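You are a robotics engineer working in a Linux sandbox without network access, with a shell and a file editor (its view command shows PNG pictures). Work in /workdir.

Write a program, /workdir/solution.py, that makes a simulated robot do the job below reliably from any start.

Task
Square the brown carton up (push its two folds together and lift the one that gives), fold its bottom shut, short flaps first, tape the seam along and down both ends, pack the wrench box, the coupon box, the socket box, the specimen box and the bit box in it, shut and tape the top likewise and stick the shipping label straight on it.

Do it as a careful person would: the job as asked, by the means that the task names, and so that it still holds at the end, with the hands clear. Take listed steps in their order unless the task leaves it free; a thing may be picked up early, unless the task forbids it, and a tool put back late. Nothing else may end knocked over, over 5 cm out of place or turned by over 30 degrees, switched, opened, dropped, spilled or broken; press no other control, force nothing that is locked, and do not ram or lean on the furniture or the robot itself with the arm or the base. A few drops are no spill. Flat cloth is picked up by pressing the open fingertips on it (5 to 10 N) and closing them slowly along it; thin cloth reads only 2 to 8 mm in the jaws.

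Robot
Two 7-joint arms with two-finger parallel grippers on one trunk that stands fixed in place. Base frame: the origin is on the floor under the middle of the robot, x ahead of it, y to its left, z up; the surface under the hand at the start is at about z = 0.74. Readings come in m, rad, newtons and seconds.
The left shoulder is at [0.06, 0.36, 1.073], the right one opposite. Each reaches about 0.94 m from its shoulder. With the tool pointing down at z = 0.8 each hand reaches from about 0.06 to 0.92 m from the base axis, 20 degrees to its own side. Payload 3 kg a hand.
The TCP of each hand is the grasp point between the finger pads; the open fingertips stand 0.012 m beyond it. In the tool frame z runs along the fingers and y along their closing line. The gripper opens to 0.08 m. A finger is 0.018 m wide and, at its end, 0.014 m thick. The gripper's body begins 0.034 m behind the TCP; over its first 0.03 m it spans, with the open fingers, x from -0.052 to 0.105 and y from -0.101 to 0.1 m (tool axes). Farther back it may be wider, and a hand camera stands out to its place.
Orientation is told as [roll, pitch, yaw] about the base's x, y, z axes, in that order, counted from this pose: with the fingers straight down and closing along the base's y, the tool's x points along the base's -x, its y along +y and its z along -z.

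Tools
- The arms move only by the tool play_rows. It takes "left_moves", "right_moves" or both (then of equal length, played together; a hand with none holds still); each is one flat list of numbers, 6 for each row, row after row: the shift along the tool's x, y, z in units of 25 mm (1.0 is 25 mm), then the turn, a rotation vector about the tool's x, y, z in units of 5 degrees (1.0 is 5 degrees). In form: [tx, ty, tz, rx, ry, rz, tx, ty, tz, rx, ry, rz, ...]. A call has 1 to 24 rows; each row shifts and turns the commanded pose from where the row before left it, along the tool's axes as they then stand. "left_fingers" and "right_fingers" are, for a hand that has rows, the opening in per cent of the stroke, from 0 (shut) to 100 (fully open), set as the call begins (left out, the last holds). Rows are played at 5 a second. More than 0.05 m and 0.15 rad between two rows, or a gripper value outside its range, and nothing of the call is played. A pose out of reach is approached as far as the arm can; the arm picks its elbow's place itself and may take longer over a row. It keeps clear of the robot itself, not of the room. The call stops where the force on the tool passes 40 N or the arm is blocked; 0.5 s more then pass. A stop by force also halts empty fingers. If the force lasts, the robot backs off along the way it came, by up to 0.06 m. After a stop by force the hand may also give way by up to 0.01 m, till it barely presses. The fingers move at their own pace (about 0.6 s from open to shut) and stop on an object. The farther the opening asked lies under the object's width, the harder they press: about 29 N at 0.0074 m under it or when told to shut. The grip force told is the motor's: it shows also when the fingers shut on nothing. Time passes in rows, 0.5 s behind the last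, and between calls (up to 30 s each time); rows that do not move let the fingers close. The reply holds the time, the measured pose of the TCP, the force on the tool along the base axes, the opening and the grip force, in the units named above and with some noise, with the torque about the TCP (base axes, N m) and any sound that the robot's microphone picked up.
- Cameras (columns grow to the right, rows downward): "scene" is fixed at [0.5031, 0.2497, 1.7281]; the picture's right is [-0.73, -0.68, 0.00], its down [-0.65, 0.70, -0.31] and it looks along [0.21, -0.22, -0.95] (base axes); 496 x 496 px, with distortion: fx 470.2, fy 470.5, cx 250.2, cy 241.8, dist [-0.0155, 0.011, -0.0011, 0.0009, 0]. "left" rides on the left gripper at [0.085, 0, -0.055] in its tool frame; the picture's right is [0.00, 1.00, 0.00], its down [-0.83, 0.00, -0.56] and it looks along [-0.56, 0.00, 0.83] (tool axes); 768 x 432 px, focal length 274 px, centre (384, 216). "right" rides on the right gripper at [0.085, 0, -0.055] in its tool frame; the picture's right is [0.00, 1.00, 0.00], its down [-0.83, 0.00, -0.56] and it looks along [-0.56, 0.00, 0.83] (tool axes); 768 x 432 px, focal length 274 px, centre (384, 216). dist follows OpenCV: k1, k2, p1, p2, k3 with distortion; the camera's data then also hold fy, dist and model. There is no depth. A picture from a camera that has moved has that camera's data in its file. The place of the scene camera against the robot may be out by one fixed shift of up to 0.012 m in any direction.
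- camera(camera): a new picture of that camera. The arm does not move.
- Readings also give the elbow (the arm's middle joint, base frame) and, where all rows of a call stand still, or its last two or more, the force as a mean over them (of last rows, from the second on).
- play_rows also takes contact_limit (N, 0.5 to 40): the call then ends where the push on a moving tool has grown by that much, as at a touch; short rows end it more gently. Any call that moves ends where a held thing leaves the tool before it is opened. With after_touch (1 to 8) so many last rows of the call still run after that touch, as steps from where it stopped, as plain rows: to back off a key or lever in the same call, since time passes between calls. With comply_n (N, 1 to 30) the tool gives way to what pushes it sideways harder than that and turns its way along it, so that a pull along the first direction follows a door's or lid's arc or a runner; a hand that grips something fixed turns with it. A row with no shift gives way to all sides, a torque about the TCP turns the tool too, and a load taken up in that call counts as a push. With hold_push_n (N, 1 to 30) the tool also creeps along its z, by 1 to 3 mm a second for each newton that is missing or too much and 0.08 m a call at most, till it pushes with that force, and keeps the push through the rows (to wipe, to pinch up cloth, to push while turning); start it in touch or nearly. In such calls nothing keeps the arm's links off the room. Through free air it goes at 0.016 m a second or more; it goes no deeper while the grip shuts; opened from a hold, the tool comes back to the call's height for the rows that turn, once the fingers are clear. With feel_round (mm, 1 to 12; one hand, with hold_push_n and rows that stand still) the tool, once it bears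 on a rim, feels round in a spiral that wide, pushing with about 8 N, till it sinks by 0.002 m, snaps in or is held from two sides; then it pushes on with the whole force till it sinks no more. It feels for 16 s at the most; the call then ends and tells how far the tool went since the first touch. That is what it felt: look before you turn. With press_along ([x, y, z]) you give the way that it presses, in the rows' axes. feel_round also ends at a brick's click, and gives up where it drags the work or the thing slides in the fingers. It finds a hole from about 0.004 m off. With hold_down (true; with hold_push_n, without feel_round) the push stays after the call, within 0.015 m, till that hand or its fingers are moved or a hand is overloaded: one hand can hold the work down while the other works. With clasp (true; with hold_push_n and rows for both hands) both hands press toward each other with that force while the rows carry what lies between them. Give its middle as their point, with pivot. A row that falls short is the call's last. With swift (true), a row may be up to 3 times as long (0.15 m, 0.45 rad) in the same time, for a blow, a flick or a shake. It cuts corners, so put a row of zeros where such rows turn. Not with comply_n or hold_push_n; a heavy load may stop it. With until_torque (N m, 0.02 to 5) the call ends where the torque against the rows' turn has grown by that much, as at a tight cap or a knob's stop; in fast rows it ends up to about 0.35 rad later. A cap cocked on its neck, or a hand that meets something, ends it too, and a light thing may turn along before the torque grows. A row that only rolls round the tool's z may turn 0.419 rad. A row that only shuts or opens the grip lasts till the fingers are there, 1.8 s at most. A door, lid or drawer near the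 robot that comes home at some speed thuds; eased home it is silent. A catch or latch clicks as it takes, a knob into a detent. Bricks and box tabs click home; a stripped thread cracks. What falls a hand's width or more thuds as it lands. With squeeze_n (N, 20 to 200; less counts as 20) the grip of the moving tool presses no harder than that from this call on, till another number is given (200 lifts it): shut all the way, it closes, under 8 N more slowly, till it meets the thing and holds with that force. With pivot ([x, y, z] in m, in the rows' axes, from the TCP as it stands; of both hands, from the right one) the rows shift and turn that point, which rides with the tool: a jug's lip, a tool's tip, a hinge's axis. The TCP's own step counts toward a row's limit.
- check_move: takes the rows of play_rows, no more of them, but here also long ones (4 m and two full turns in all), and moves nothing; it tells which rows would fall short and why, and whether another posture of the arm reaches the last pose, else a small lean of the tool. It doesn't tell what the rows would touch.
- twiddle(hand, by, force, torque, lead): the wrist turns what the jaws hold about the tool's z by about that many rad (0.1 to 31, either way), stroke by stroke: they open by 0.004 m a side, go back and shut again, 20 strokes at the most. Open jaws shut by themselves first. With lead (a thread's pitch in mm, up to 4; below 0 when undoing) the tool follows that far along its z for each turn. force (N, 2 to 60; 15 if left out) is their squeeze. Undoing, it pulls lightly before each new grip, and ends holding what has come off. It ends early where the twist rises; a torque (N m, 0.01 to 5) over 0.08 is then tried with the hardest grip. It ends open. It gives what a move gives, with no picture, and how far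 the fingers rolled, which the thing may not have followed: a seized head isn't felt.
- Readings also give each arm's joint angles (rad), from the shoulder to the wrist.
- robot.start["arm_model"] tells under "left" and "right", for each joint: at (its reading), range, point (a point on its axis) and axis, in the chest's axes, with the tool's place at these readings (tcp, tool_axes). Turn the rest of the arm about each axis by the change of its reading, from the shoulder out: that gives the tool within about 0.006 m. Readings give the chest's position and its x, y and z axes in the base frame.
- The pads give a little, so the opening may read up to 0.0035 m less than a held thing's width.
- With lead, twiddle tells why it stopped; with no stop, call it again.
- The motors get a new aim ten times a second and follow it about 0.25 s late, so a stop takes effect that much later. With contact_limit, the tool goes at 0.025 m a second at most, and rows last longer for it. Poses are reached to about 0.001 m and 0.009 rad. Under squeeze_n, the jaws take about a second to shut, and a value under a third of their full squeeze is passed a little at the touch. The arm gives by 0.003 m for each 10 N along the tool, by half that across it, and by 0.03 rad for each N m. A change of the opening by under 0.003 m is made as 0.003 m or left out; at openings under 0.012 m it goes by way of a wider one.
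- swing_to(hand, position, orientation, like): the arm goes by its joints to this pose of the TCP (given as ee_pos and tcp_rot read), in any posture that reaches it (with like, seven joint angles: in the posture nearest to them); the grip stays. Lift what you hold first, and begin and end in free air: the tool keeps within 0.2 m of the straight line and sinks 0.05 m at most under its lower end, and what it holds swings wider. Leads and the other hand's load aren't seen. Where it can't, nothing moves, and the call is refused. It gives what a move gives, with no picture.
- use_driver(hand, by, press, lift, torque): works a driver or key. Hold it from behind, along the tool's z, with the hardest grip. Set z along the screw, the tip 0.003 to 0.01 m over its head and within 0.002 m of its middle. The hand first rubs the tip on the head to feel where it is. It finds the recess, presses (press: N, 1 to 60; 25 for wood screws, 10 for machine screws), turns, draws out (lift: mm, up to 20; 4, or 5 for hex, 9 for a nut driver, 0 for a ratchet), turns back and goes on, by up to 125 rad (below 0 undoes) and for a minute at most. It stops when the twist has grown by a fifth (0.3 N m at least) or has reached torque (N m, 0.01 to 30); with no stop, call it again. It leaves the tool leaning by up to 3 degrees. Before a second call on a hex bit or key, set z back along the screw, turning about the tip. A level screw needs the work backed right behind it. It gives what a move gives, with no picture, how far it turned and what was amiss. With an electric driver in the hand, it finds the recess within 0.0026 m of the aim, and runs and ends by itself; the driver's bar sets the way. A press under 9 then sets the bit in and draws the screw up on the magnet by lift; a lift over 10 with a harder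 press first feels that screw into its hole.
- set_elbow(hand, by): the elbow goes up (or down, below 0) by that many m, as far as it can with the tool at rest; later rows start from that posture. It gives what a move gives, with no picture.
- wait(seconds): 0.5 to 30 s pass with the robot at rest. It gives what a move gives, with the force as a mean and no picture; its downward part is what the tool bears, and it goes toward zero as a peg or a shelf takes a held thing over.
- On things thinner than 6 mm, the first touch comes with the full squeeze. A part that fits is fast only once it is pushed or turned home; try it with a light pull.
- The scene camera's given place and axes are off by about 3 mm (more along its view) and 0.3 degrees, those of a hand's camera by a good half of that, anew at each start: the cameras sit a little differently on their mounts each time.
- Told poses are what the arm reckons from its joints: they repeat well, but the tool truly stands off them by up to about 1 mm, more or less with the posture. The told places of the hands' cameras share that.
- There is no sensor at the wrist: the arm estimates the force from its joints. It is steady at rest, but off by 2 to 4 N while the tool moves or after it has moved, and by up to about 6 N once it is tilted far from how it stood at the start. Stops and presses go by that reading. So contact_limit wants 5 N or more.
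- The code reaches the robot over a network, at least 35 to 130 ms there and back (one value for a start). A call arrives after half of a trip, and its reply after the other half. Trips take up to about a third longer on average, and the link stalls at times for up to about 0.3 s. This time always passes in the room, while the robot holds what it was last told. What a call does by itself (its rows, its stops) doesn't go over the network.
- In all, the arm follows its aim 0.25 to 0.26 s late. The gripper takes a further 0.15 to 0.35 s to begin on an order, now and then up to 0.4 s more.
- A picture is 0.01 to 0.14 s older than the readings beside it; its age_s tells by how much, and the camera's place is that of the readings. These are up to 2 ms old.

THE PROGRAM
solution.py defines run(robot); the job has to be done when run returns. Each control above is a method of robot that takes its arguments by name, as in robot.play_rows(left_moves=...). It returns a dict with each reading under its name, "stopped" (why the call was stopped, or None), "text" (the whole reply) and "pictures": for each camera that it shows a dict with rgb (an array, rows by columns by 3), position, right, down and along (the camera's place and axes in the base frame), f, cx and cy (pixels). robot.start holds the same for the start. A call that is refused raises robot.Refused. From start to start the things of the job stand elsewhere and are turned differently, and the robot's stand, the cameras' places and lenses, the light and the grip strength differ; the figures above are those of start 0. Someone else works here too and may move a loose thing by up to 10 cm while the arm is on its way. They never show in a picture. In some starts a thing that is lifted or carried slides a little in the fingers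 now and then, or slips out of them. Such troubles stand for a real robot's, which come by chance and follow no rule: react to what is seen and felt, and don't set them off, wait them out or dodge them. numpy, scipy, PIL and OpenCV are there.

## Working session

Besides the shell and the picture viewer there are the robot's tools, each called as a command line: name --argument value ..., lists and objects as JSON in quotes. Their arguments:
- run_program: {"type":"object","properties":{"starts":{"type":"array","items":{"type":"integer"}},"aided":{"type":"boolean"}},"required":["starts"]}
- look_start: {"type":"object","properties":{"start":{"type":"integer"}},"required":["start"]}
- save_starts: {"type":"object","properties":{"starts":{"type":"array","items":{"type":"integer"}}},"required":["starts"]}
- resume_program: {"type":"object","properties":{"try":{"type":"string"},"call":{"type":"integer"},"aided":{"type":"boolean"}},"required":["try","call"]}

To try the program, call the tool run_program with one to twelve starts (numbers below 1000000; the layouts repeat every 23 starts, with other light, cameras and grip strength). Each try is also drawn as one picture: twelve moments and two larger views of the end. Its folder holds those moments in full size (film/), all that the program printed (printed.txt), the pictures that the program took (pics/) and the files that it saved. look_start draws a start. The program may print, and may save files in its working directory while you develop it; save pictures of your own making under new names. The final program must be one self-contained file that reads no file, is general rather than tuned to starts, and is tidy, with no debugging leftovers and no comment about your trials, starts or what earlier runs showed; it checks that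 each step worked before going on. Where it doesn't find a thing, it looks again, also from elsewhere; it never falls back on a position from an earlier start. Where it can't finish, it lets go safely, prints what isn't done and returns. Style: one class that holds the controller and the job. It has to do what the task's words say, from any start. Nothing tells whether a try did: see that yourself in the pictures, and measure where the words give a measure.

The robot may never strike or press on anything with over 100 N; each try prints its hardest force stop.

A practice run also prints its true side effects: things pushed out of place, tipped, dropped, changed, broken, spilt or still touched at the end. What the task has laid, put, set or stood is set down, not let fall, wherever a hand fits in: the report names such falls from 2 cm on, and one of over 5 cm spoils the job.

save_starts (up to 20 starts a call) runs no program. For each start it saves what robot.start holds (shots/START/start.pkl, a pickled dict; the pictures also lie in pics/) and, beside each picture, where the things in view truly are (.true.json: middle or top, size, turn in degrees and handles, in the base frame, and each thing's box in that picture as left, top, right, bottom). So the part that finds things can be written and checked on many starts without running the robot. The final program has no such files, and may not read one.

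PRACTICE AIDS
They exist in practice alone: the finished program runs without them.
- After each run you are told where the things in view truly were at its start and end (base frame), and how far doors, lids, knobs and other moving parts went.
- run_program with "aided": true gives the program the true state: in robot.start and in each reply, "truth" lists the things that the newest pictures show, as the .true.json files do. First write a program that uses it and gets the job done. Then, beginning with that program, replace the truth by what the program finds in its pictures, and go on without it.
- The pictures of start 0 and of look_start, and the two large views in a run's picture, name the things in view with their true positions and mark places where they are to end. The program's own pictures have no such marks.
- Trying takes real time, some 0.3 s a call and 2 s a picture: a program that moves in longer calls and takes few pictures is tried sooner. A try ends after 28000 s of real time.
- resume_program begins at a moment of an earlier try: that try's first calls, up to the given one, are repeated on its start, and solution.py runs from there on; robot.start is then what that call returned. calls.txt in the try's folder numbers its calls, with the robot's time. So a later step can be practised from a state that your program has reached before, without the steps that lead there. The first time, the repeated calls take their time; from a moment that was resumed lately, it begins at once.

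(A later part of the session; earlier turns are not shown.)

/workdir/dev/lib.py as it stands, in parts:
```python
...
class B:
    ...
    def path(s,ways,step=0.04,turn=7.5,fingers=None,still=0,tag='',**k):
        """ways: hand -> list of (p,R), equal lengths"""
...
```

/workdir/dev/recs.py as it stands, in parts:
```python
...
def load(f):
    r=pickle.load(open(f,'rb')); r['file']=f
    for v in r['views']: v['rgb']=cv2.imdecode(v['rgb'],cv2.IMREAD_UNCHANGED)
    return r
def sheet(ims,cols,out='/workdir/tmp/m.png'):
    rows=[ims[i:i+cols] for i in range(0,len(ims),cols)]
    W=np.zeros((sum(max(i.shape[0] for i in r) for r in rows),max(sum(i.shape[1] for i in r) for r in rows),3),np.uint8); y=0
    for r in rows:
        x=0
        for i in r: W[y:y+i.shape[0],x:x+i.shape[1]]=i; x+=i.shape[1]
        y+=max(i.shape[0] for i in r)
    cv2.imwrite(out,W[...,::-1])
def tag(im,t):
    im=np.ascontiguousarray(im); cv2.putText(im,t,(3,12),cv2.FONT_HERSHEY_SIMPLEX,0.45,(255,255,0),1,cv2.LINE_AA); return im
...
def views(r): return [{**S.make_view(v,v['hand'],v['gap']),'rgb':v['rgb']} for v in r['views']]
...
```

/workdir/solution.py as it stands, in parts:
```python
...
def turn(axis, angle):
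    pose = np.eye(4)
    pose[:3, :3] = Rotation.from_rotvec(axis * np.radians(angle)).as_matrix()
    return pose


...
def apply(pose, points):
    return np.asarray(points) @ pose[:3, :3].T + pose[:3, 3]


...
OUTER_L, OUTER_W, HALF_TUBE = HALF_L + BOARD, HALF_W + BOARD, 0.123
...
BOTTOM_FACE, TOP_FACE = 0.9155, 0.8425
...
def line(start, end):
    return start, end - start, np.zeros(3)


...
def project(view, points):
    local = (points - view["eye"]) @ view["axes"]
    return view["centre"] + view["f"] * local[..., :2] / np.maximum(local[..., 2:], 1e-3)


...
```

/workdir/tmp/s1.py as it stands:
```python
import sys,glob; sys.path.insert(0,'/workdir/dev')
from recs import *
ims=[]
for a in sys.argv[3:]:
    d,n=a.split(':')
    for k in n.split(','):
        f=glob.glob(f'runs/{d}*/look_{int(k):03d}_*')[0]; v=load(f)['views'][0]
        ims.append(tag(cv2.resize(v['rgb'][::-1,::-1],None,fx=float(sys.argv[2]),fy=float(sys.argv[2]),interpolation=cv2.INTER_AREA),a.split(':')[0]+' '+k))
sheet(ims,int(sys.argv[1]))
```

View /workdir/tmp/m.png

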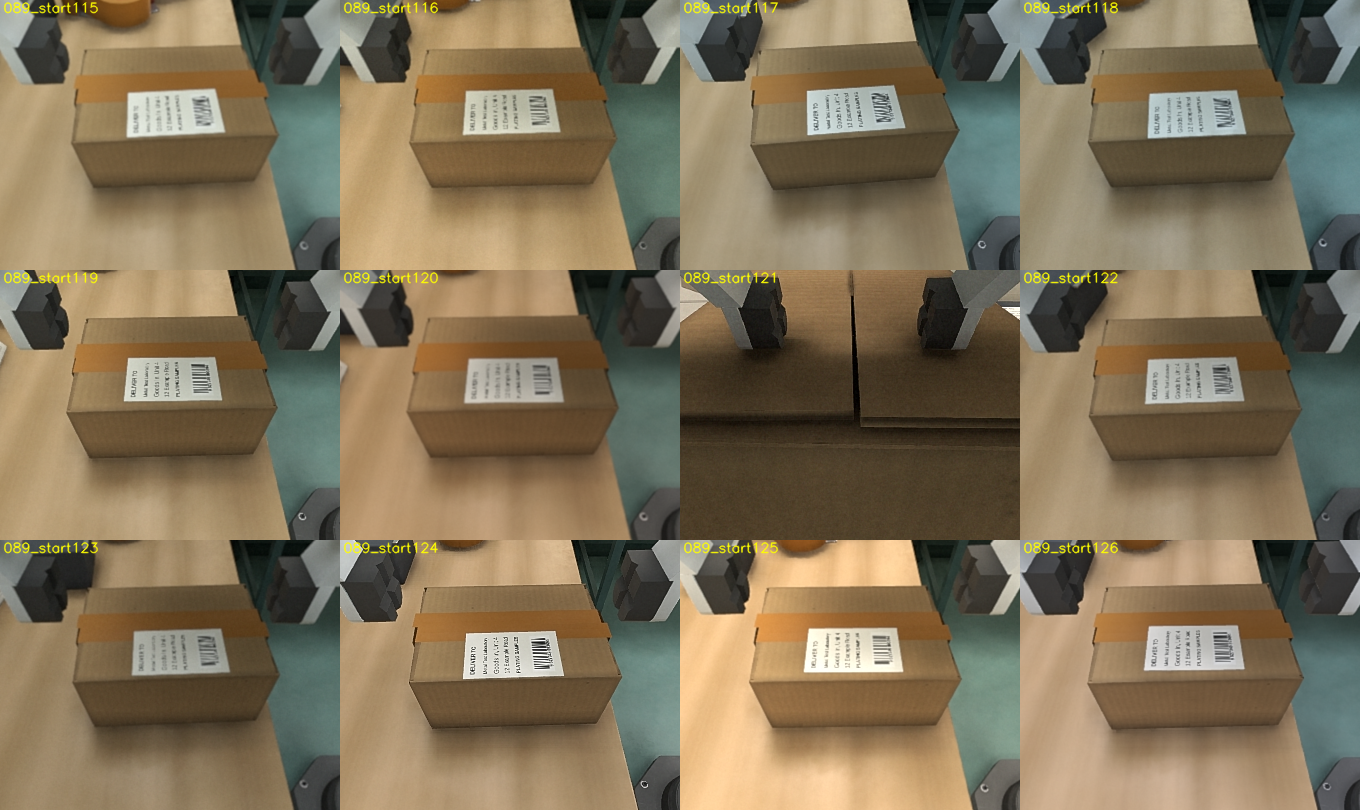

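```bash
cd /workdir && ls runs/089_start117/look*is_taped* | tr '\n' ' '; cut -c1-600 runs/089_start117/printed.txt; a=$(ls runs/089_start117/look*is_taped* | sed 's/.*look_0*//;s/_.*//' | tail -2 | tr '\n' ',' | sed 's/,$//'); b=$(ls runs/089_start116/look*is_taped* | sed 's/.*look_0*//;s/_.*//' | tail -2 | tr '\n' ',' | sed 's/,$//'); python3 tmp/s1.py 2 0.85 089_start117:$a 089_start116:$b; grep -n "start_strip" runs/089_start117/log.txt | cut -c1-120 | tail -9
```

```text
runs/089_start117/look_123_is_taped.pkl runs/089_start117/look_124_is_taped.pkl runs/089_start117/look_126_is_taped.pkl runs/089_start117/look_127_is_taped.pkl runs/089_start117/look_294_is_taped.pkl runs/089_start117/look_295_is_taped.pkl runs/089_start117/look_297_is_taped.pkl runs/089_start117/look_298_is_taped.pkl m [38 163] m [36 166] feel 2/2.9 feel 11/1.2 G21; wre f26 dip0 o0 y179; cou f8 dip5 o15 y95; soc f29 dip0 o0 y74; spe f36 dip0 o0 y77; bit f87 dip10 o0 y13; m [40 166] m [38 170] feel 5/3.8 feel 11/0.9 G21; 315 take_label:1511 label NOT FOUND [16 74 1]
319 touch:522 stopped in row 11 (right hand): the force on the tool changed by as much as was asked; the
label [38 82] [-3 37] 0.0; label [34 63] [-2 39] 0.0; The job is done.
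108:94 start_strip:1216 227s r e[1.1 -0.7 3.7] F[2 1 3] g21.9/21 q[0.1 0.8 0.1 1.2 1.6 1.4 1.1] heard: rip
109:95 start_strip:1220 230s r e[0.7 -0.1 4.0] F[3 2 4] g21.9/21 q[0.1 0.6 0.1 1.5 1.6 1.4 1.0] heard: rip, rip
289:260 start_strip:1213 602s r e[1.0 -0.0 -0.1] F[2 2 -4] g21.9/21 q[0.2 1.4 -0.1 0.6 1.7 1.6 1.1]
290:261 start_strip:1214 604s r e[1.3 0.3 0.9] F[5 4 -5] g21.9/21 q[0.2 1.2 -0.1 0.8 1.7 1.6 1.1]
291:262 start_strip:1215 608s r e[1.3 -0.0 0.0] F[1 2 -5] g21.9/22 q[0.2 1.0 -0.2 1.0 1.7 1.6 1.1] heard: rip
292:263 start_strip:1216 610s r e[1.3 0.4 1.1] F[1 4 -5] g21.9/21 q[0.2 1.0 -0.2 1.0 1.7 1.6 1.1]
293:264 start_strip:1216 611s r e[1.0 0.4 2.6] F[3 3 -1] g21.9/20 q[0.2 1.0 -0.2 1.0 1.7 1.6 1.1] heard: rip
294:265 start_strip:1216 613s r e[1.2 0.6 4.9] F[4 3 5] g21.9/21 q[0.2 1.0 -0.2 1.0 1.7 1.6 1.1]
295:266 start_strip:1220 615s r e[1.4 -0.2 4.3] F[4 2 5] g21.9/21 q[0.2 0.8 -0.1 1.4 1.7 1.6 1.0] heard: rip
```

View /workdir/tmp/m.png

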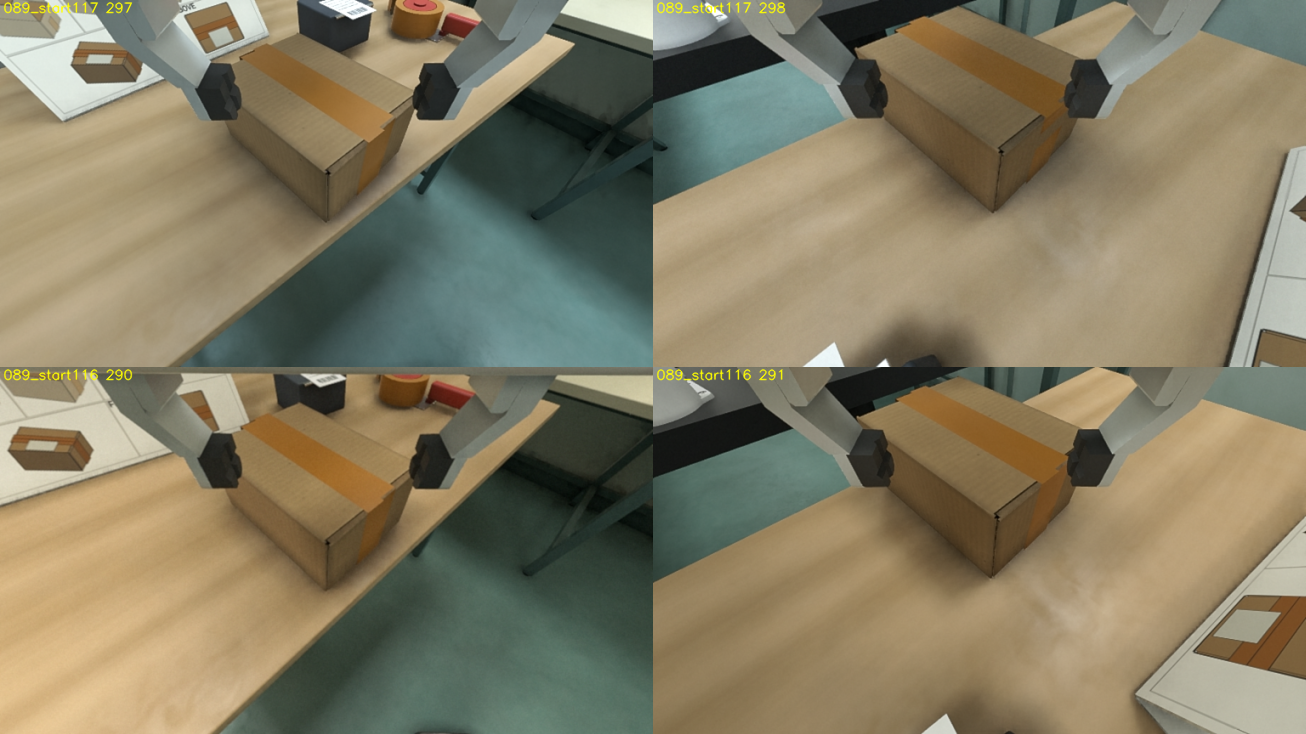

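```bash
cd /workdir && cat > tmp/t2.py <<'EOF'
# rectified views of the carton's ends: t2.py RUN...
import sys,glob; sys.path.insert(0,'/workdir/dev')
from recs import *
from solution import *
ims=[]
for d in sorted(sum([glob.glob('runs/'+a+'*') for a in sys.argv[1:]],[])):
    fs=sorted(glob.glob(d+'/look*is_taped*.pkl'))
    for k in range(0,len(fs)-3,4):
        rs=[load(f) for f in fs[k+2:k+4]]; vs=[views(r)[0] for r in rs]; C=rs[1]['carton']; face=BOTTOM_FACE if vs[0]['eye'][2]>1.03 else TOP_FACE
        for v,yaw in ((vs[0],180),(vs[1],0)):
            ys,zs=np.meshgrid(np.linspace(-0.08,0.05,156),np.linspace(0.012,-0.1,134))
            P=apply(C@turn(Z,yaw),np.stack([OUTER_L+0*ys,ys,face+zs],-1))
            u=project(v,P).astype(np.float32)
            im=cv2.remap(v['rgb'],u[...,0],u[...,1],cv2.INTER_CUBIC); im=np.clip(im*(130/np.median(im[...,0])),0,255).astype(np.uint8)
            for z in (0.02,0.04,0.06): cv2.line(im,(0,int((z+0.012)*1190)),(8,int((z+0.012)*1190)),(0,255,255))
            ims.append(tag(im,d[14:]+('B' if face>0.9 else 'T')+('n' if yaw else 'f')))
sheet(ims,8)
EOF
python3 tmp/t2.py 089
```

```text
(no output)
```

View /workdir/tmp/m.png

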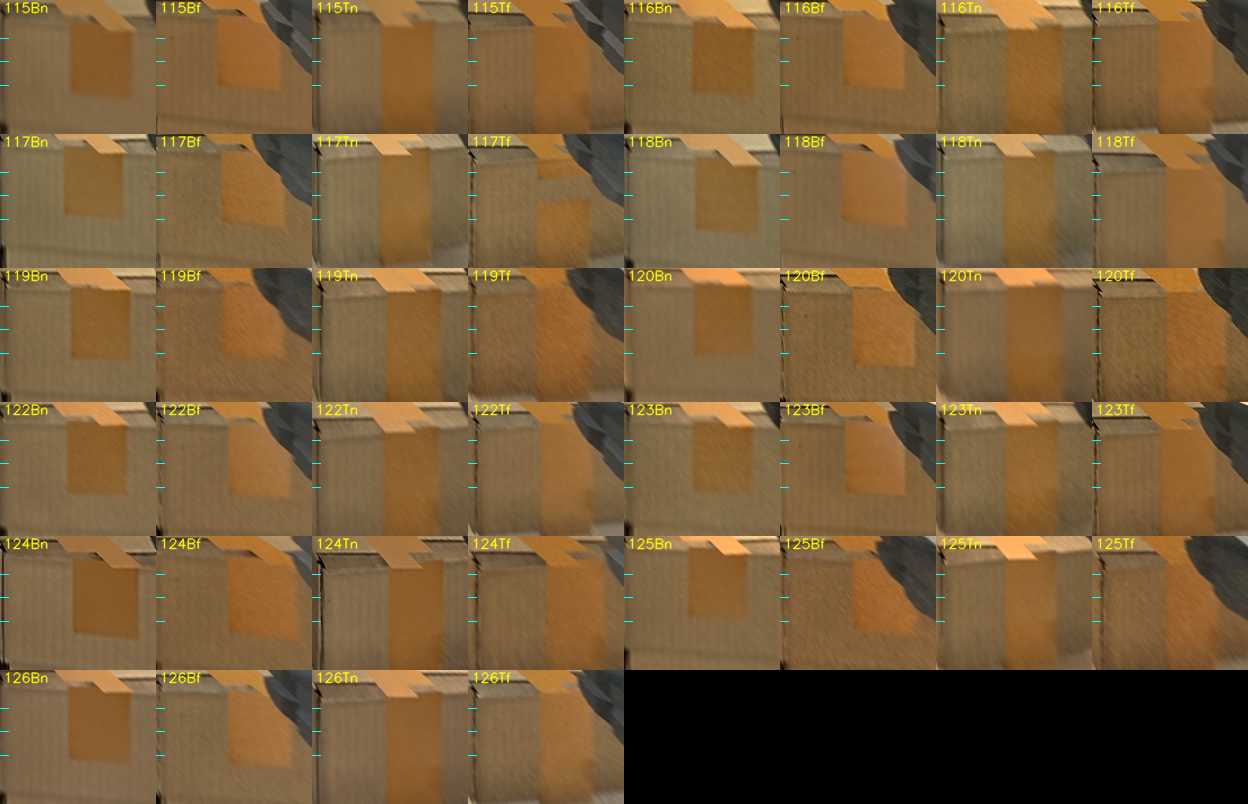

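```bash
cd /workdir && wc -l src/*.py && cat src/a_geom.py src/a_shapes.py
```

```text
  166 src/a_geom.py
  263 src/a_shapes.py
  175 src/b_motion.py
  135 src/c_vision.py
  885 src/d_job.py
  120 src/z_dev.py
 1744 total
"""Squares up a flat carton, packs it, tapes it and labels it with two arms.

Poses are 4 x 4 matrices in the base frame; lengths are in metres, angles in
degrees. Two-handed moves are planned for the left hand in the carton's frame
and mirrored for the right.
"""
import itertools

import cv2
import numpy as np
from scipy.spatial.transform import Rotation

LEFT, RIGHT = "left", "right"
HANDS = (LEFT, RIGHT)
X, Y, Z = np.eye(3)
MIRROR = np.diag([1.0, -1.0, 1.0, 1.0])


def shift(x=0.0, y=0.0, z=0.0):
    pose = np.eye(4)
    pose[:3, 3] = x, y, z
    return pose


def turn(axis, angle):
    pose = np.eye(4)
    pose[:3, :3] = Rotation.from_rotvec(axis * np.radians(angle)).as_matrix()
    return pose


def aim(z, x):
    """The orientation with these z and x axes."""
    pose = np.eye(4)
    pose[:3, :3] = np.column_stack([x, np.cross(z, x), z])
    return pose


def place(x, y, yaw):
    """The frame of a thing on the table; its origin is at floor height."""
    return shift(x, y) @ turn(Z, yaw)


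def mirror(pose):
    return MIRROR @ pose @ MIRROR


def apply(pose, points):
    return np.asarray(points) @ pose[:3, :3].T + pose[:3, 3]


def yaw_of(pose):
    return np.degrees(np.arctan2(pose[1, 0], pose[0, 0]))


def sin_cos(angle):
    return np.sin(np.radians(angle)), np.cos(np.radians(angle))


def difference(a, b):
    """The shift (base axes) and the rotation vector (a's axes) from a to b."""
    return b[:3, 3] - a[:3, 3], Rotation.from_matrix(a[:3, :3].T @ b[:3, :3]).as_rotvec()


def apart(a, b):
    """The distance and the angle between two poses."""
    step, twist = difference(a, b)
    return np.linalg.norm(step), np.degrees(np.linalg.norm(twist))


def near(a, b, distance, angle):
    return bool(np.all(np.less_equal(apart(a, b), (distance, angle))))


def between(a, b, part):
    step, twist = difference(a, b)
    pose = shift(*step * part) @ a
    pose[:3, :3] = a[:3, :3] @ Rotation.from_rotvec(twist * part).as_matrix()
    return pose


def sweep(start, end, step=6.0):
    """Evenly spaced angles after start, up to end."""
    return np.linspace(start, end, int(abs(end - start) / step) + 2)[1:]


def patch(frame, xs, ys, z):
    """Points that cover a level rectangle."""
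    grid = [np.linspace(low, high, int((high - low) / 0.006) + 2) for low, high in (xs, ys)]
    return apply(frame, [(x, y, z) for x, y in itertools.product(*grid)])


def room(frame, blocks, points):
    """The least distance from the points to blocks given by their corners in a frame."""
    local = apply(np.linalg.inv(frame), points)
    least = np.inf
    for low, high in blocks:
        out = np.maximum(np.subtract(low, local), np.subtract(local, high))
        signed = np.linalg.norm(np.maximum(out, 0), axis=1) + np.minimum(out.max(axis=1), 0)
        least = min(least, signed.min(initial=np.inf))
    return least


# The hand, named after the side that its camera is on when it points down.
CAMERA_BEHIND = aim(-Z, -X)
CAMERA_OUTSIDE = aim(-Z, Y)
OVERLOOK = shift(0.58, 0.24, 1.03) @ turn(Y, -10) @ CAMERA_BEHIND
BESIDE = shift(0.68, 0.21) @ CAMERA_OUTSIDE
TIP, FINGER_HALF, FINGER_THICK, OPEN = 0.012, 0.009, 0.014, 0.08
TIP_EDGES = [(-FINGER_HALF, 0, TIP), (FINGER_HALF, 0, TIP)]
ELBOW_UP = [0.0, 0.0, 0.0, 2.0, 0.0, 1.2, 0.0]
SHOULDER = {LEFT: np.array([0.06, 0.36, 1.073]), RIGHT: np.array([0.06, -0.36, 1.073])}

# The carton: half sizes between the creases and over the board, and the heights
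# of its upper face when it stands on its open top flaps and on its shut bottom.
TABLE = 0.74
BOARD, SLOT = 0.0035, 0.003
HALF_L, HALF_W, FLAP = 0.105, 0.075, 0.075
OUTER_L, OUTER_W, HALF_TUBE = HALF_L + BOARD, HALF_W + BOARD, 0.123
LEFT_FOLD, RIGHT_FOLD = HALF_L, -HALF_L - 2 * HALF_W
BOTTOM_FACE, TOP_FACE = 0.9155, 0.8425
WORKPLACE = place(0.672, -0.065, 0)

# The tape gun's frame is at its roller, with x pointing away from the handle.
GUN_HEIGHT, ROLLER, ROLL, HUB, ROLL_TOP = 0.769, 0.012, 0.053, 0.036, 0.7935
ROLL_AT, HANDLE_Y, HANDLE_ENDS = (-0.103, 0.059), 0.0316, (-0.293, -0.163)
GUN_GRIP = shift(-0.172, HANDLE_Y, GUN_HEIGHT) @ CAMERA_BEHIND
GUN_LEVEL = shift(0.62, -0.44, 0.95) @ CAMERA_BEHIND
HANDLE_WIDTH, HALF_TAPE = 0.019, 0.024
GUN_END, ON_TOP = OUTER_L + ROLLER, ROLLER - 0.003
PLATE = ((-0.178, 0.018), (-0.178, 0.069), (-0.077, 0.07),
         (0.005, 0.003), (0, -0.008), (-0.062, 0.011))

# The ways in which a fallen gun can rest, as its poses in a frame under its roll. In the
# last two it stands upside down on its roll.
PLATE_DOWN, PLATE_UP, UPRIGHT = range(3)
GUN_RESTS = [
    shift(z=z) @ turn(Y, pitch) @ turn(X, roll) @ np.linalg.inv(shift(*ROLL_AT, GUN_HEIGHT))
    for z, pitch, roll in ((0.769, 0, 0), (0.769, -2.5, 180), (0.8, -8.7, 68),
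                           (0.794, -21.5, -90), (0.794, -11, -90))]
ROLL_RIM, PLATE_RIM = (ROLL_AT[0], 0.09, GUN_HEIGHT), (-0.04, 0.016, 0.758)
IN_THE_CLEAR = place(0.65, -0.46, 0)
LOOKOUTS = [
    shift(x, y, z) @ turn(Z, yaw) @ CAMERA_BEHIND
    for x, y, z, yaw in ((0.56, -0.4, 1.08, 0), (0.58, -0.62, 0.96, 45), (0.76, -0.32, 1.02, 70))]

# The label's frame is at its middle, with x pointing into the feeder.
LABEL_HEIGHT, LABEL_HALF, LABEL_FREE = 0.815, (0.05, 0.032), 0.0333
LABEL_DEPTH, LABEL_PITCH = 0.013, 54
LABEL_PINCH = turn(Y, LABEL_PITCH) @ aim(X, -Y) @ shift(z=-TIP)

# Colours against the table's wood, as logarithms: brightness, red over green, blue over
# green, then how far the first and the other two may stray.
RED, GREEN = (-0.55, 0.62, 0.17, 1.0, 0.35), (-0.15, -0.53, -0.05, 0.9, 0.25)
BLUE, YELLOW = (-0.35, -0.48, 0.65, 0.9, 0.28), (0.1, -0.02, -0.52, 0.6, 0.25)
WHITE, DARK = (0.4, -0.15, 0.25, 0.4, 0.15), (-0.9, -0.2, 0.35, 0.7, 0.25)
ORANGE = (-0.3, 0.22, -0.45, 0.8, 0.17)

# Each box: its size, its colour and where it is let go in the carton (along, to which
# side, on what height).
BOXES = {
    "wrench": ((0.15, 0.036, 0.022), GREEN, (0.02, -1, 0.747)),
    "coupon": ((0.09, 0.04, 0.024), BLUE, (-0.047, 1, 0.747)),
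    "socket": ((0.08, 0.052, 0.032), RED, (0.048, 1, 0.747)),
    "specimen": ((0.072, 0.04, 0.03), YELLOW, (-0.014, -1, 0.769)),
    "bit": ((0.06, 0.045, 0.028), WHITE, (0.035, 1, 0.779)),
}

# Shapes are lists of rectangles, each a corner and two sides; a line has one side only.


def cuboid(low, high):
    sides = np.diag(np.subtract(high, low))
    return [(low + sides[i] * end, sides[i - 1], sides[i - 2]) for i in range(3) for end in (0, 1)]


def line(start, end):
    return start, end - start, np.zeros(3)


def level(xs, ys, z):
    return [(np.array([xs[0], ys[0], z]), X * (xs[1] - xs[0]), Y * (ys[1] - ys[0]))]


def polygon(corners, z):
    points = np.array([(x, y, z) for x, y in corners])
    return [line(*ends) for ends in zip(points, np.roll(points, 1, axis=0))]


def circle(centre, radius, z):
    return polygon(centre + radius * np.transpose(sin_cos(np.arange(0, 360, 15))), z)


def moved(pose, shape):
    return [(apply(pose, corner), pose[:3, :3] @ u, pose[:3, :3] @ v) for corner, u, v in shape]


def flat_shape():
    """The four upper flaps of the flat carton, with the layer under them at the folds."""
    slot = np.array([0, LEFT_FOLD - 2 * HALF_W, 0.7525])
    shape = []
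    for fold, wall in (((0, LEFT_FOLD, 0.7475), 0.0445), ((0, RIGHT_FOLD, 0.7525), 0.048)):
        inset = np.copysign(SLOT, fold[1]) * Y
        for out in (X, -X):
            corner = fold - inset + wall * out
            shape += [(corner, FLAP * out, slot - fold + 2 * inset),
                      (corner, FLAP * out, (TABLE - fold[2]) * Z)]
    return shape


def lying_shape(lean):
    """The tube on its side, with its upright walls leaning to the right by that much."""
    sin, cos = sin_cos(lean)
    corner = np.array([0, -HALF_L - BOARD / 2, TABLE])
    width, wall = (2 * HALF_L + BOARD) * Y, (2 * HALF_W + BOARD) * (Z * cos - Y * sin)
    return [(start - half * X, 2 * half * X, side) for start, side, half in (
        (corner, width, HALF_TUBE), (corner + wall, width, HALF_TUBE),
        (corner, wall, HALF_TUBE - BOARD), (corner + width, wall, HALF_TUBE - BOARD))]


def carton_shape(face, short, long):
    """The standing carton, its pairs of short and long upper flaps folded inward by these angles."""
    shape = []
    for yaw, angles, out, half, z in ((0, short, HALF_L, HALF_W, face - 0.008),
                                      (90, long, HALF_W, HALF_L, face - 0.0045)):
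        wall = np.array([BOARD / 2, -half, TABLE]), 2 * half * Y, (z - TABLE) * Z
        flap = np.array([BOARD / 2, SLOT - half, 0]), 2 * (half - SLOT) * Y, FLAP * Z
        for end, angle in zip((0, 180), np.broadcast_to(angles, 2)):
            side = turn(Z, yaw + end) @ shift(out)
            shape += moved(side, [wall]) + moved(side @ shift(z=z) @ turn(Y, -angle), [flap])
    return shape


def taped_shape(face):
    x, y = HALF_L + 0.001, HALF_W + 0.001
    return (cuboid((-x, -y, TABLE), (x, y, face - 0.003))
            + level((-HALF_L, HALF_L), (-HALF_TAPE, HALF_TAPE), face - 0.0025))


def box_shape(size, inset=0.0):
    x, y = np.array(size[:2]) / 2 - inset
    return cuboid((-x, -y, TABLE + inset), (x, y, TABLE + size[2]))


def handle_shape(inset=0.0):
    return cuboid(np.add((HANDLE_ENDS[0], HANDLE_Y - HANDLE_WIDTH / 2, 0.753), inset),
                  np.subtract((HANDLE_ENDS[1], HANDLE_Y + HANDLE_WIDTH / 2, 0.785), inset))


def fallen_gun_shape(rest, eye):
    """The edges and the paints that show from the eye when the gun rests that way."""
    def upper(lines):
        return [part for part in moved(pose, lines) if part[0][2] > level_of_roll - 0.01]

    pose = GUN_RESTS[rest]
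    level_of_roll = apply(pose, (*ROLL_AT, GUN_HEIGHT))[2]
    edges, red = moved(pose, handle_shape()), moved(pose, handle_shape(0.004))
    edges += upper(circle(ROLL_AT, ROLL, 2 * GUN_HEIGHT - ROLL_TOP) + polygon(PLATE, TABLE + 0.001))
    tape = upper(circle(ROLL_AT, ROLL, GUN_HEIGHT) + circle((0, 0), ROLLER, GUN_HEIGHT))
    if apply(np.linalg.inv(pose), eye)[2] > ROLL_TOP + 0.03:
        edges += moved(pose, circle(ROLL_AT, ROLL, ROLL_TOP) + circle(ROLL_AT, HUB, ROLL_TOP))
        red += moved(pose, circle(ROLL_AT, HUB - 0.008, ROLL_TOP))
        tape += moved(pose, circle(ROLL_AT, 0.045, ROLL_TOP))
    else:
        edges += upper(circle(ROLL_AT, ROLL, ROLL_TOP))
    return edges, [(red, RED), (tape, ORANGE)]


def label_shape(z, inset=0.0):
    x, y = np.subtract(LABEL_HALF, inset)
    return level((-x, x), (-y, y), z)


def outline(shape, eye):
    """Points on the shape's edges that can be seen from the eye, and the edges' directions."""
    rows = []
    for corner, u, v in shape:
        for start, side in ((corner, u), (corner + v, u), (corner, v), (corner + u, v)):
            length, ray = np.linalg.norm(side), start + side / 2 - eye
            count = int(np.ceil(np.linalg.norm(np.cross(side, ray)) / (ray @ ray) / 0.03))
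            rows += [(*start + side * (i + 0.5) / count, *side / length) for i in range(count)]
    rows = np.array(rows)
    rows = rows[np.unique(rows[:, :3].round(4), axis=0, return_index=True)[1]]
    rays = rows[:, :3] - eye
    seen = np.ones(len(rows), bool)
    for corner, u, v in shape:
        normal = np.cross(u, v)
        part = (corner - eye) @ normal / (rays @ normal + 1e-15)
        hit = eye + part[:, None] * rays - corner
        inside = [np.abs(hit @ side - side @ side / 2) < side @ side * 0.499 for side in (u, v)]
        seen &= ~((part > 0) & (part < 0.995) & inside[0] & inside[1])
    return rows[seen, :3], rows[seen, 3:]


# Pictures

WAYS = 16


def project(view, points):
    local = (points - view["eye"]) @ view["axes"]
    return view["centre"] + view["f"] * local[..., :2] / np.maximum(local[..., 2:], 1e-3)


def sample(view, image, points):
    """The image's values at those of the points that are in view."""
    u, v = pixels_of(view, points)
    return image[v, u][view["free"][v, u] > 0]


def pixels_of(view, points):
    last = np.array(view["free"].shape[::-1]) - 1
    return np.moveaxis(np.rint(np.clip(project(view, points), 0, last)).astype(int), -1, 0)


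def blanked(view, bodies):
    """The view without the pixels that these bodies, each given by its corners, cover."""
    free = view["free"].copy()
    for corners in bodies:
        if np.all((corners - view["eye"]) @ view["axes"][:, 2] > 0.01):
            cv2.fillConvexPoly(free, cv2.convexHull(project(view, corners).astype(np.int32)), 0)
    return {**view, "free": free}


def make_view(picture, hand, gap):
    """A hand's picture with its camera, its edges and the pixels free of fingers."""
    image = np.log(np.ascontiguousarray(picture["rgb"], np.float32) + 12)
    mix = np.float32([[0, 1, 0], [1, -1, -1], [0, 0, 1]])
    view = {"eye": np.array(picture["position"]), "f": picture["f"],
            "centre": np.array([picture["cx"], picture["cy"]]),
            "axes": np.column_stack([picture[axis] for axis in ("right", "down", "along")]),
            "edges": edge_maps(image), "colours": cv2.GaussianBlur(image, (0, 0), 0.7) @ mix,
            "free": np.pad(np.ones(np.subtract(image.shape[:2], 6), np.uint8), 3)}
    profile = ((-0.002, 0.014), (0.017, 0.014), (0.004, -0.02), (0.03, -0.03))
    fingers = [[(x, side * (gap / 2 + out), z) for x in (-0.011, 0.011) for out, z in profile]
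               for side in (-1, 1)]
    return blanked(view, apply(hand, fingers))


def handle_marks(view):
    """The pixel row where the red handle in the hand ends, and its width near the camera."""
    u = int(view["centre"][0])
    strip = view["colours"][-75:, u - 14:u + 15].mean(axis=1) * (0.5, 1, 1)
    end = np.linalg.norm(strip[2:] - strip[:-2], axis=1).argmax()
    red = view["colours"][10:60, u - 130:u + 130, 1:].sum(axis=2) > 0.25
    return np.array([end, np.median(red.sum(axis=1))])


def likeness(view, colour):
    """How like the colour (0 to 255) each pixel is; shade counts for little."""
    wood = sample(view, view["colours"], patch(np.eye(4), (0.55, 0.95), (-0.55, 0.45), TABLE))
    misfit = (view["colours"] - np.median(wood, axis=0) - colour[:3]) / (colour[3], colour[4], colour[4])
    return (255 * np.exp(-(misfit ** 2).sum(axis=2))).astype(np.uint8)


def edge_maps(image):
    """For each direction, how clearly (0 to 255) a straight edge runs that way through each pixel."""
    slope_x, slope_y = (cv2.Sobel(image, -1, dx, 1 - dx, scale=0.125) for dx in (1, 0))
    u, v = np.meshgrid(*[np.arange(-7, 8)] * 2)
    maps = []
    for way in range(WAYS):
        sin, cos = sin_cos(180 * way / WAYS)
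        stroke = np.exp(-(u * cos + v * sin) ** 2 / 40 - (v * cos - u * sin) ** 2 / 1.2)
        slope = slope_y * float(cos) - slope_x * float(sin)
        across = cv2.filter2D(slope, -1, stroke / stroke.sum())
        strength = np.sqrt(cv2.transform(across ** 2, np.full((1, 3), 1 / 3)))
        maps.append(np.maximum(strength - cv2.GaussianBlur(strength, (0, 0), 4), 0))
    maps = np.maximum(np.array(maps) - np.median(np.max(maps, axis=0)), 0)
    strongest = cv2.dilate(maps.max(axis=0), np.ones((7, 7), np.uint8))
    maps = 255 * maps / (strongest + 0.004)
    return np.array([cv2.GaussianBlur(way, (0, 0), 1.7) for way in maps], np.uint8)


def support(view, maps, points, directions, places):
    """For each place (x, y, yaw in radians), the maps' sum at the points and how many are in view."""
    def placed(local):
        turned = (local[:, 0] + 1j * local[:, 1]) * np.exp(1j * places[:, 2:])
        return np.stack(np.broadcast_arrays(turned.real + places[:, :1], turned.imag + places[:, 1:2],
                                            local[:, 2]), axis=-1)

    points, way = placed(points), 0
    if len(maps) > 1:
        run = project(view, points + 0.002 * (placed(directions) - placed(0 * directions)))
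        run -= project(view, points)
        way = np.rint(np.arctan2(run[..., 1], run[..., 0]) * WAYS / np.pi).astype(int) % WAYS
    u, v = pixels_of(view, points)
    free = view["free"][v, u]
    return (maps[way, v, u] * free).sum(axis=1) / 255, free.sum(axis=1)


def fit(shape, views, guess, span, turn_span, paints=()):
    """The place near the guess where a shape best matches the views, and how well (0 to 1).

    The matches are those of the shape's edges and of each paint, which is a shape whose
    edges lie in a colour, and that colour.
    """
    parts = [shape] + [part for part, _ in paints]
    evidence = [[view["edges"]] + [likeness(view, colour)[None] for _, colour in paints]
                for view in views]
    step = np.clip(span / 10, 0.002, 0.008)
    unit = np.array([1, 1, 1 / max(np.hypot(*corner[:2]) for corner, _, _ in shape)])
    reach = np.ceil(np.array([span, span, np.radians(turn_span)]) / (step * unit)).astype(int)
    grid = np.array(list(itertools.product(*(range(-n, n + 1) for n in reach))))
    places = np.array([*guess[:2, 3], np.radians(yaw_of(guess))]) + grid * step * unit
    around = np.array(list(itertools.product((-1, 0, 1), repeat=3)))
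    while step > 0.0003:
        sums = np.zeros((2, len(parts), len(places)))
        for view, layers in zip(views, evidence):
            eye = apply(np.linalg.inv(guess), view["eye"])
            for layer, (part, maps) in enumerate(zip(parts, layers)):
                points, directions = outline(part, eye)
                slack = int(0.6 * step * view["f"] / np.linalg.norm(points.mean(axis=0) - eye))
                maps = np.array([cv2.dilate(image, np.ones((2 * slack + 1,) * 2)) for image in maps])
                for first in range(0, len(places), 1000):
                    batch = slice(first, first + 1000)
                    sums[:, layer, batch] += support(view, maps, points, directions, places[batch])
                sums[1, layer] += 0.1 * len(points)
        matches = sums[0] / sums[1]
        order = np.argsort(-(matches.sum(axis=0) + matches[0]))[:40]
        guess = place(*places[order[0], :2], np.degrees(places[order[0], 2]))
        step /= 2
        places = np.unique((places[order, None] + around * step * unit).reshape(-1, 3).round(7), axis=0)
    return guess, matches[:, order[0]]


def find_roll(views):
    """About where the roll of a fallen tape gun is, and how orange it is there."""
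    ring = circle((0, 0), 0.045, 0.78)
    frame, matches = fit(ring, views, place(0.75, -0.35, 0), 0.33, 0, [(ring, ORANGE)] * 3)
    return frame, matches[1]
```

```bash
cd /workdir && cat src/b_motion.py
```

```text
class Packer:
    """Controls the robot and does the job."""

    def __init__(self, robot):
        self.robot = robot
        self.reading = robot.start
        self.told = {hand: self.pose(hand) for hand in HANDS}
        self.carton = None
        self.gun = None
        self.gun_home = None
        self.gun_longer = 0.0
        self.label = None
        self.boxes = {}

    # Moving

    def pose(self, hand):
        pose = shift(*self.reading[hand + "_ee_pos"])
        pose[:3, :3] = Rotation.from_euler("xyz", self.reading[hand + "_tcp_rot"]).as_matrix()
        return pose @ CAMERA_BEHIND

    def gap(self, hand):
        return self.reading[hand + "_finger_gap"]

    def holds(self, hand, width):
        return abs(self.gap(hand) + 0.0015 - width) < 0.005

    def move(self, ways, step=0.04, swing=7.5, fingers=None, settle=0, **options):
        """Lead each hand through its poses, by at most step and swing a row."""
        tracks = {hand: [self.told[hand]] for hand in ways}
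        for goals in zip(*ways.values()):
            legs = [(track, track[-1], goal) for track, goal in zip(tracks.values(), goals)]
            spans = np.array([apart(start, goal) for _, start, goal in legs]) / (step, swing)
            count = max(1, int(np.ceil(spans.max() - 1e-6)))
            for track, start, goal in legs:
                track += [between(start, goal, (i + 1) / count) for i in range(count)]
        for track in tracks.values():
            track += [track[-1]] * settle
        rows = len(next(iter(tracks.values()))) - 1
        for first in range(0, rows, 24):
            self.play({hand: track[first:first + 25] for hand, track in tracks.items()},
                      fingers, options)

    def play(self, tracks, fingers, options, tries=3):
        call = dict(options)
        for hand, track in tracks.items():
            rows = []
            for start, goal in zip(track, track[1:]):
                step, twist = difference(start, goal)
                rows += [*(step @ start[:3, :3] / 0.025), *(np.degrees(twist) / 5)]
            call[hand + "_moves"] = [float(value) for value in rows]
            if fingers is not None:
                call[hand + "_fingers"] = float(np.clip(100 * fingers / OPEN, 0, 100))
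        try:
            self.reading = self.robot.play_rows(**call)
        except self.robot.Refused:
            self.wait(0.5)
            self.told.update({hand: self.pose(hand) for hand in tracks})
            if tries == 1:
                raise
            left_off = np.argmin(sum(
                np.array([apart(self.told[hand], pose) for pose in track[1:]]) @ (1, 0.005)
                for hand, track in tracks.items()))
            rest = {hand: [self.told[hand], *track[1 + left_off:]] for hand, track in tracks.items()}
            self.play(rest, fingers, options, tries - 1)
            return
        stopped = self.reading["stopped"]
        for hand, track in tracks.items():
            cut_short = stopped or f"{hand} hand out of reach" in self.reading["text"]
            self.told[hand] = self.pose(hand) if cut_short else track[-1]
        if stopped:
            raise RuntimeError(f"the move was stopped: {stopped}")
        for hand, track in tracks.items():
            if not near(self.told[hand], track[-1], 0.004, 3):
                raise RuntimeError(f"the {hand} hand fell short of its pose")

    def go(self, hand, *poses, **options):
        self.move({hand: poses}, **options)

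    def go_by(self, hand, x, y, z, **options):
        self.go(hand, shift(x, y, z) @ self.told[hand], **options)

    def go_both(self, frame, poses, **options):
        self.move({LEFT: [frame @ pose for pose in poses],
                   RIGHT: [frame @ mirror(pose) for pose in poses]}, **options)

    def spread(self, out, up):
        self.move({LEFT: [shift(0, out, up) @ self.told[LEFT]],
                   RIGHT: [shift(0, -out, up) @ self.told[RIGHT]]})

    def unwind(self, hand):
        """Give the arm its usual posture again, with the hand in free air."""
        self.reading = self.robot.swing_to(hand=hand, position=list(self.reading[hand + "_ee_pos"]),
                                           orientation=list(self.reading[hand + "_tcp_rot"]),
                                           like=ELBOW_UP)
        self.told[hand] = self.pose(hand)

    def touch(self, hand, pose):
        """Go slowly toward the pose till the hand presses on something; tell whether it does."""
        try:
            self.go(hand, pose, step=0.002, settle=1, contact_limit=10)
        except RuntimeError:
            if not self.reading["stopped"]:
                raise
        return bool(self.reading["stopped"])

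    def set_fingers(self, hand, gap):
        self.go_by(hand, 0, 0, 0, fingers=gap, settle=3)

    def wait(self, seconds):
        self.reading = self.robot.wait(seconds=seconds)

    def withdraw(self, hand):
        """Open the fingers a little, draw the hand back along them and raise it."""
        if self.told[hand][2, 3] < 0.98:
            self.set_fingers(hand, self.gap(hand) + 0.015)
            self.go(hand, self.told[hand] @ shift(z=-0.05), step=0.015)
            self.go_by(hand, 0, 0, max(1.0 - self.told[hand][2, 3], 0))

    def attempt(self, action, *arguments):
        """Tell whether the action went through without trouble."""
        try:
            action(*arguments)
        except (RuntimeError, self.robot.Refused) as trouble:
            print(f"Trouble in {action.__name__}: {trouble}")
            return False
        return True

    @staticmethod
    def within_reach(hand, pose):
        wrist = apply(pose, (0, 0, -0.2104)) - SHOULDER[hand]
        along = wrist @ pose[:3, 2]
        return np.hypot(np.sqrt(wrist @ wrist - along ** 2) - 0.088, along) < 0.703

    def reachable(self, hand, pose):
        """The pose, drawn toward the shoulder as far as the arm needs."""
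        inward = SHOULDER[hand] - pose[:3, 3]
        for _ in range(30):
            if not self.within_reach(hand, pose):
                pose = shift(*0.01 * inward[:2]) @ pose
        return pose

    @staticmethod
    def hand_room(pose, gap, points):
        """How near the hand comes to the points."""
        blocks = [((-0.026, -0.101, -0.11), (0.026, 0.101, -0.034)),
                  ((-0.052, -0.03, -0.082), (0.11, 0.03, -0.045)),
                  ((-0.045, -0.045, -0.3), (0.045, 0.045, -0.11))]
        for side in (-1, 1):
            for thick, low, high in ((FINGER_THICK, -0.008, TIP), (0.025, -0.034, -0.008)):
                inner, outer = sorted((side * gap / 2, side * (gap / 2 + thick)))
                blocks.append(((-FINGER_HALF, inner, low), (FINGER_HALF, outer, high)))
        return room(pose, blocks, points)

    @staticmethod
    def leaning(tilt):
        """The left hand pointing down and inward, its camera outside."""
        return turn(X, -tilt) @ CAMERA_OUTSIDE

    @staticmethod
    def on_flap(hinge, out, angle, radius, hand, tips, press=0.0, inside=False):
        """The pose in which the tips bear on a flap that is folded inward by the angle."""
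        sin, cos = sin_cos(angle)
        normal, along = out * cos + Z * sin, Z * cos - out * sin
        if inside:
            normal = -normal
        tips = apply(hand, tips)
        clear = (0 if inside else BOARD) - press - (tips @ normal).min()
        return shift(*hinge + normal * clear + along * (radius - (tips @ along).mean())) @ hand

    def on_long_flap(self, face, angle, radius, tilt, press=0.0, inside=False):
        hinge = np.array([0, HALF_W, face - BOARD])
        return self.on_flap(hinge, Y, angle, radius, self.leaning(tilt), TIP_EDGES, press, inside)
```

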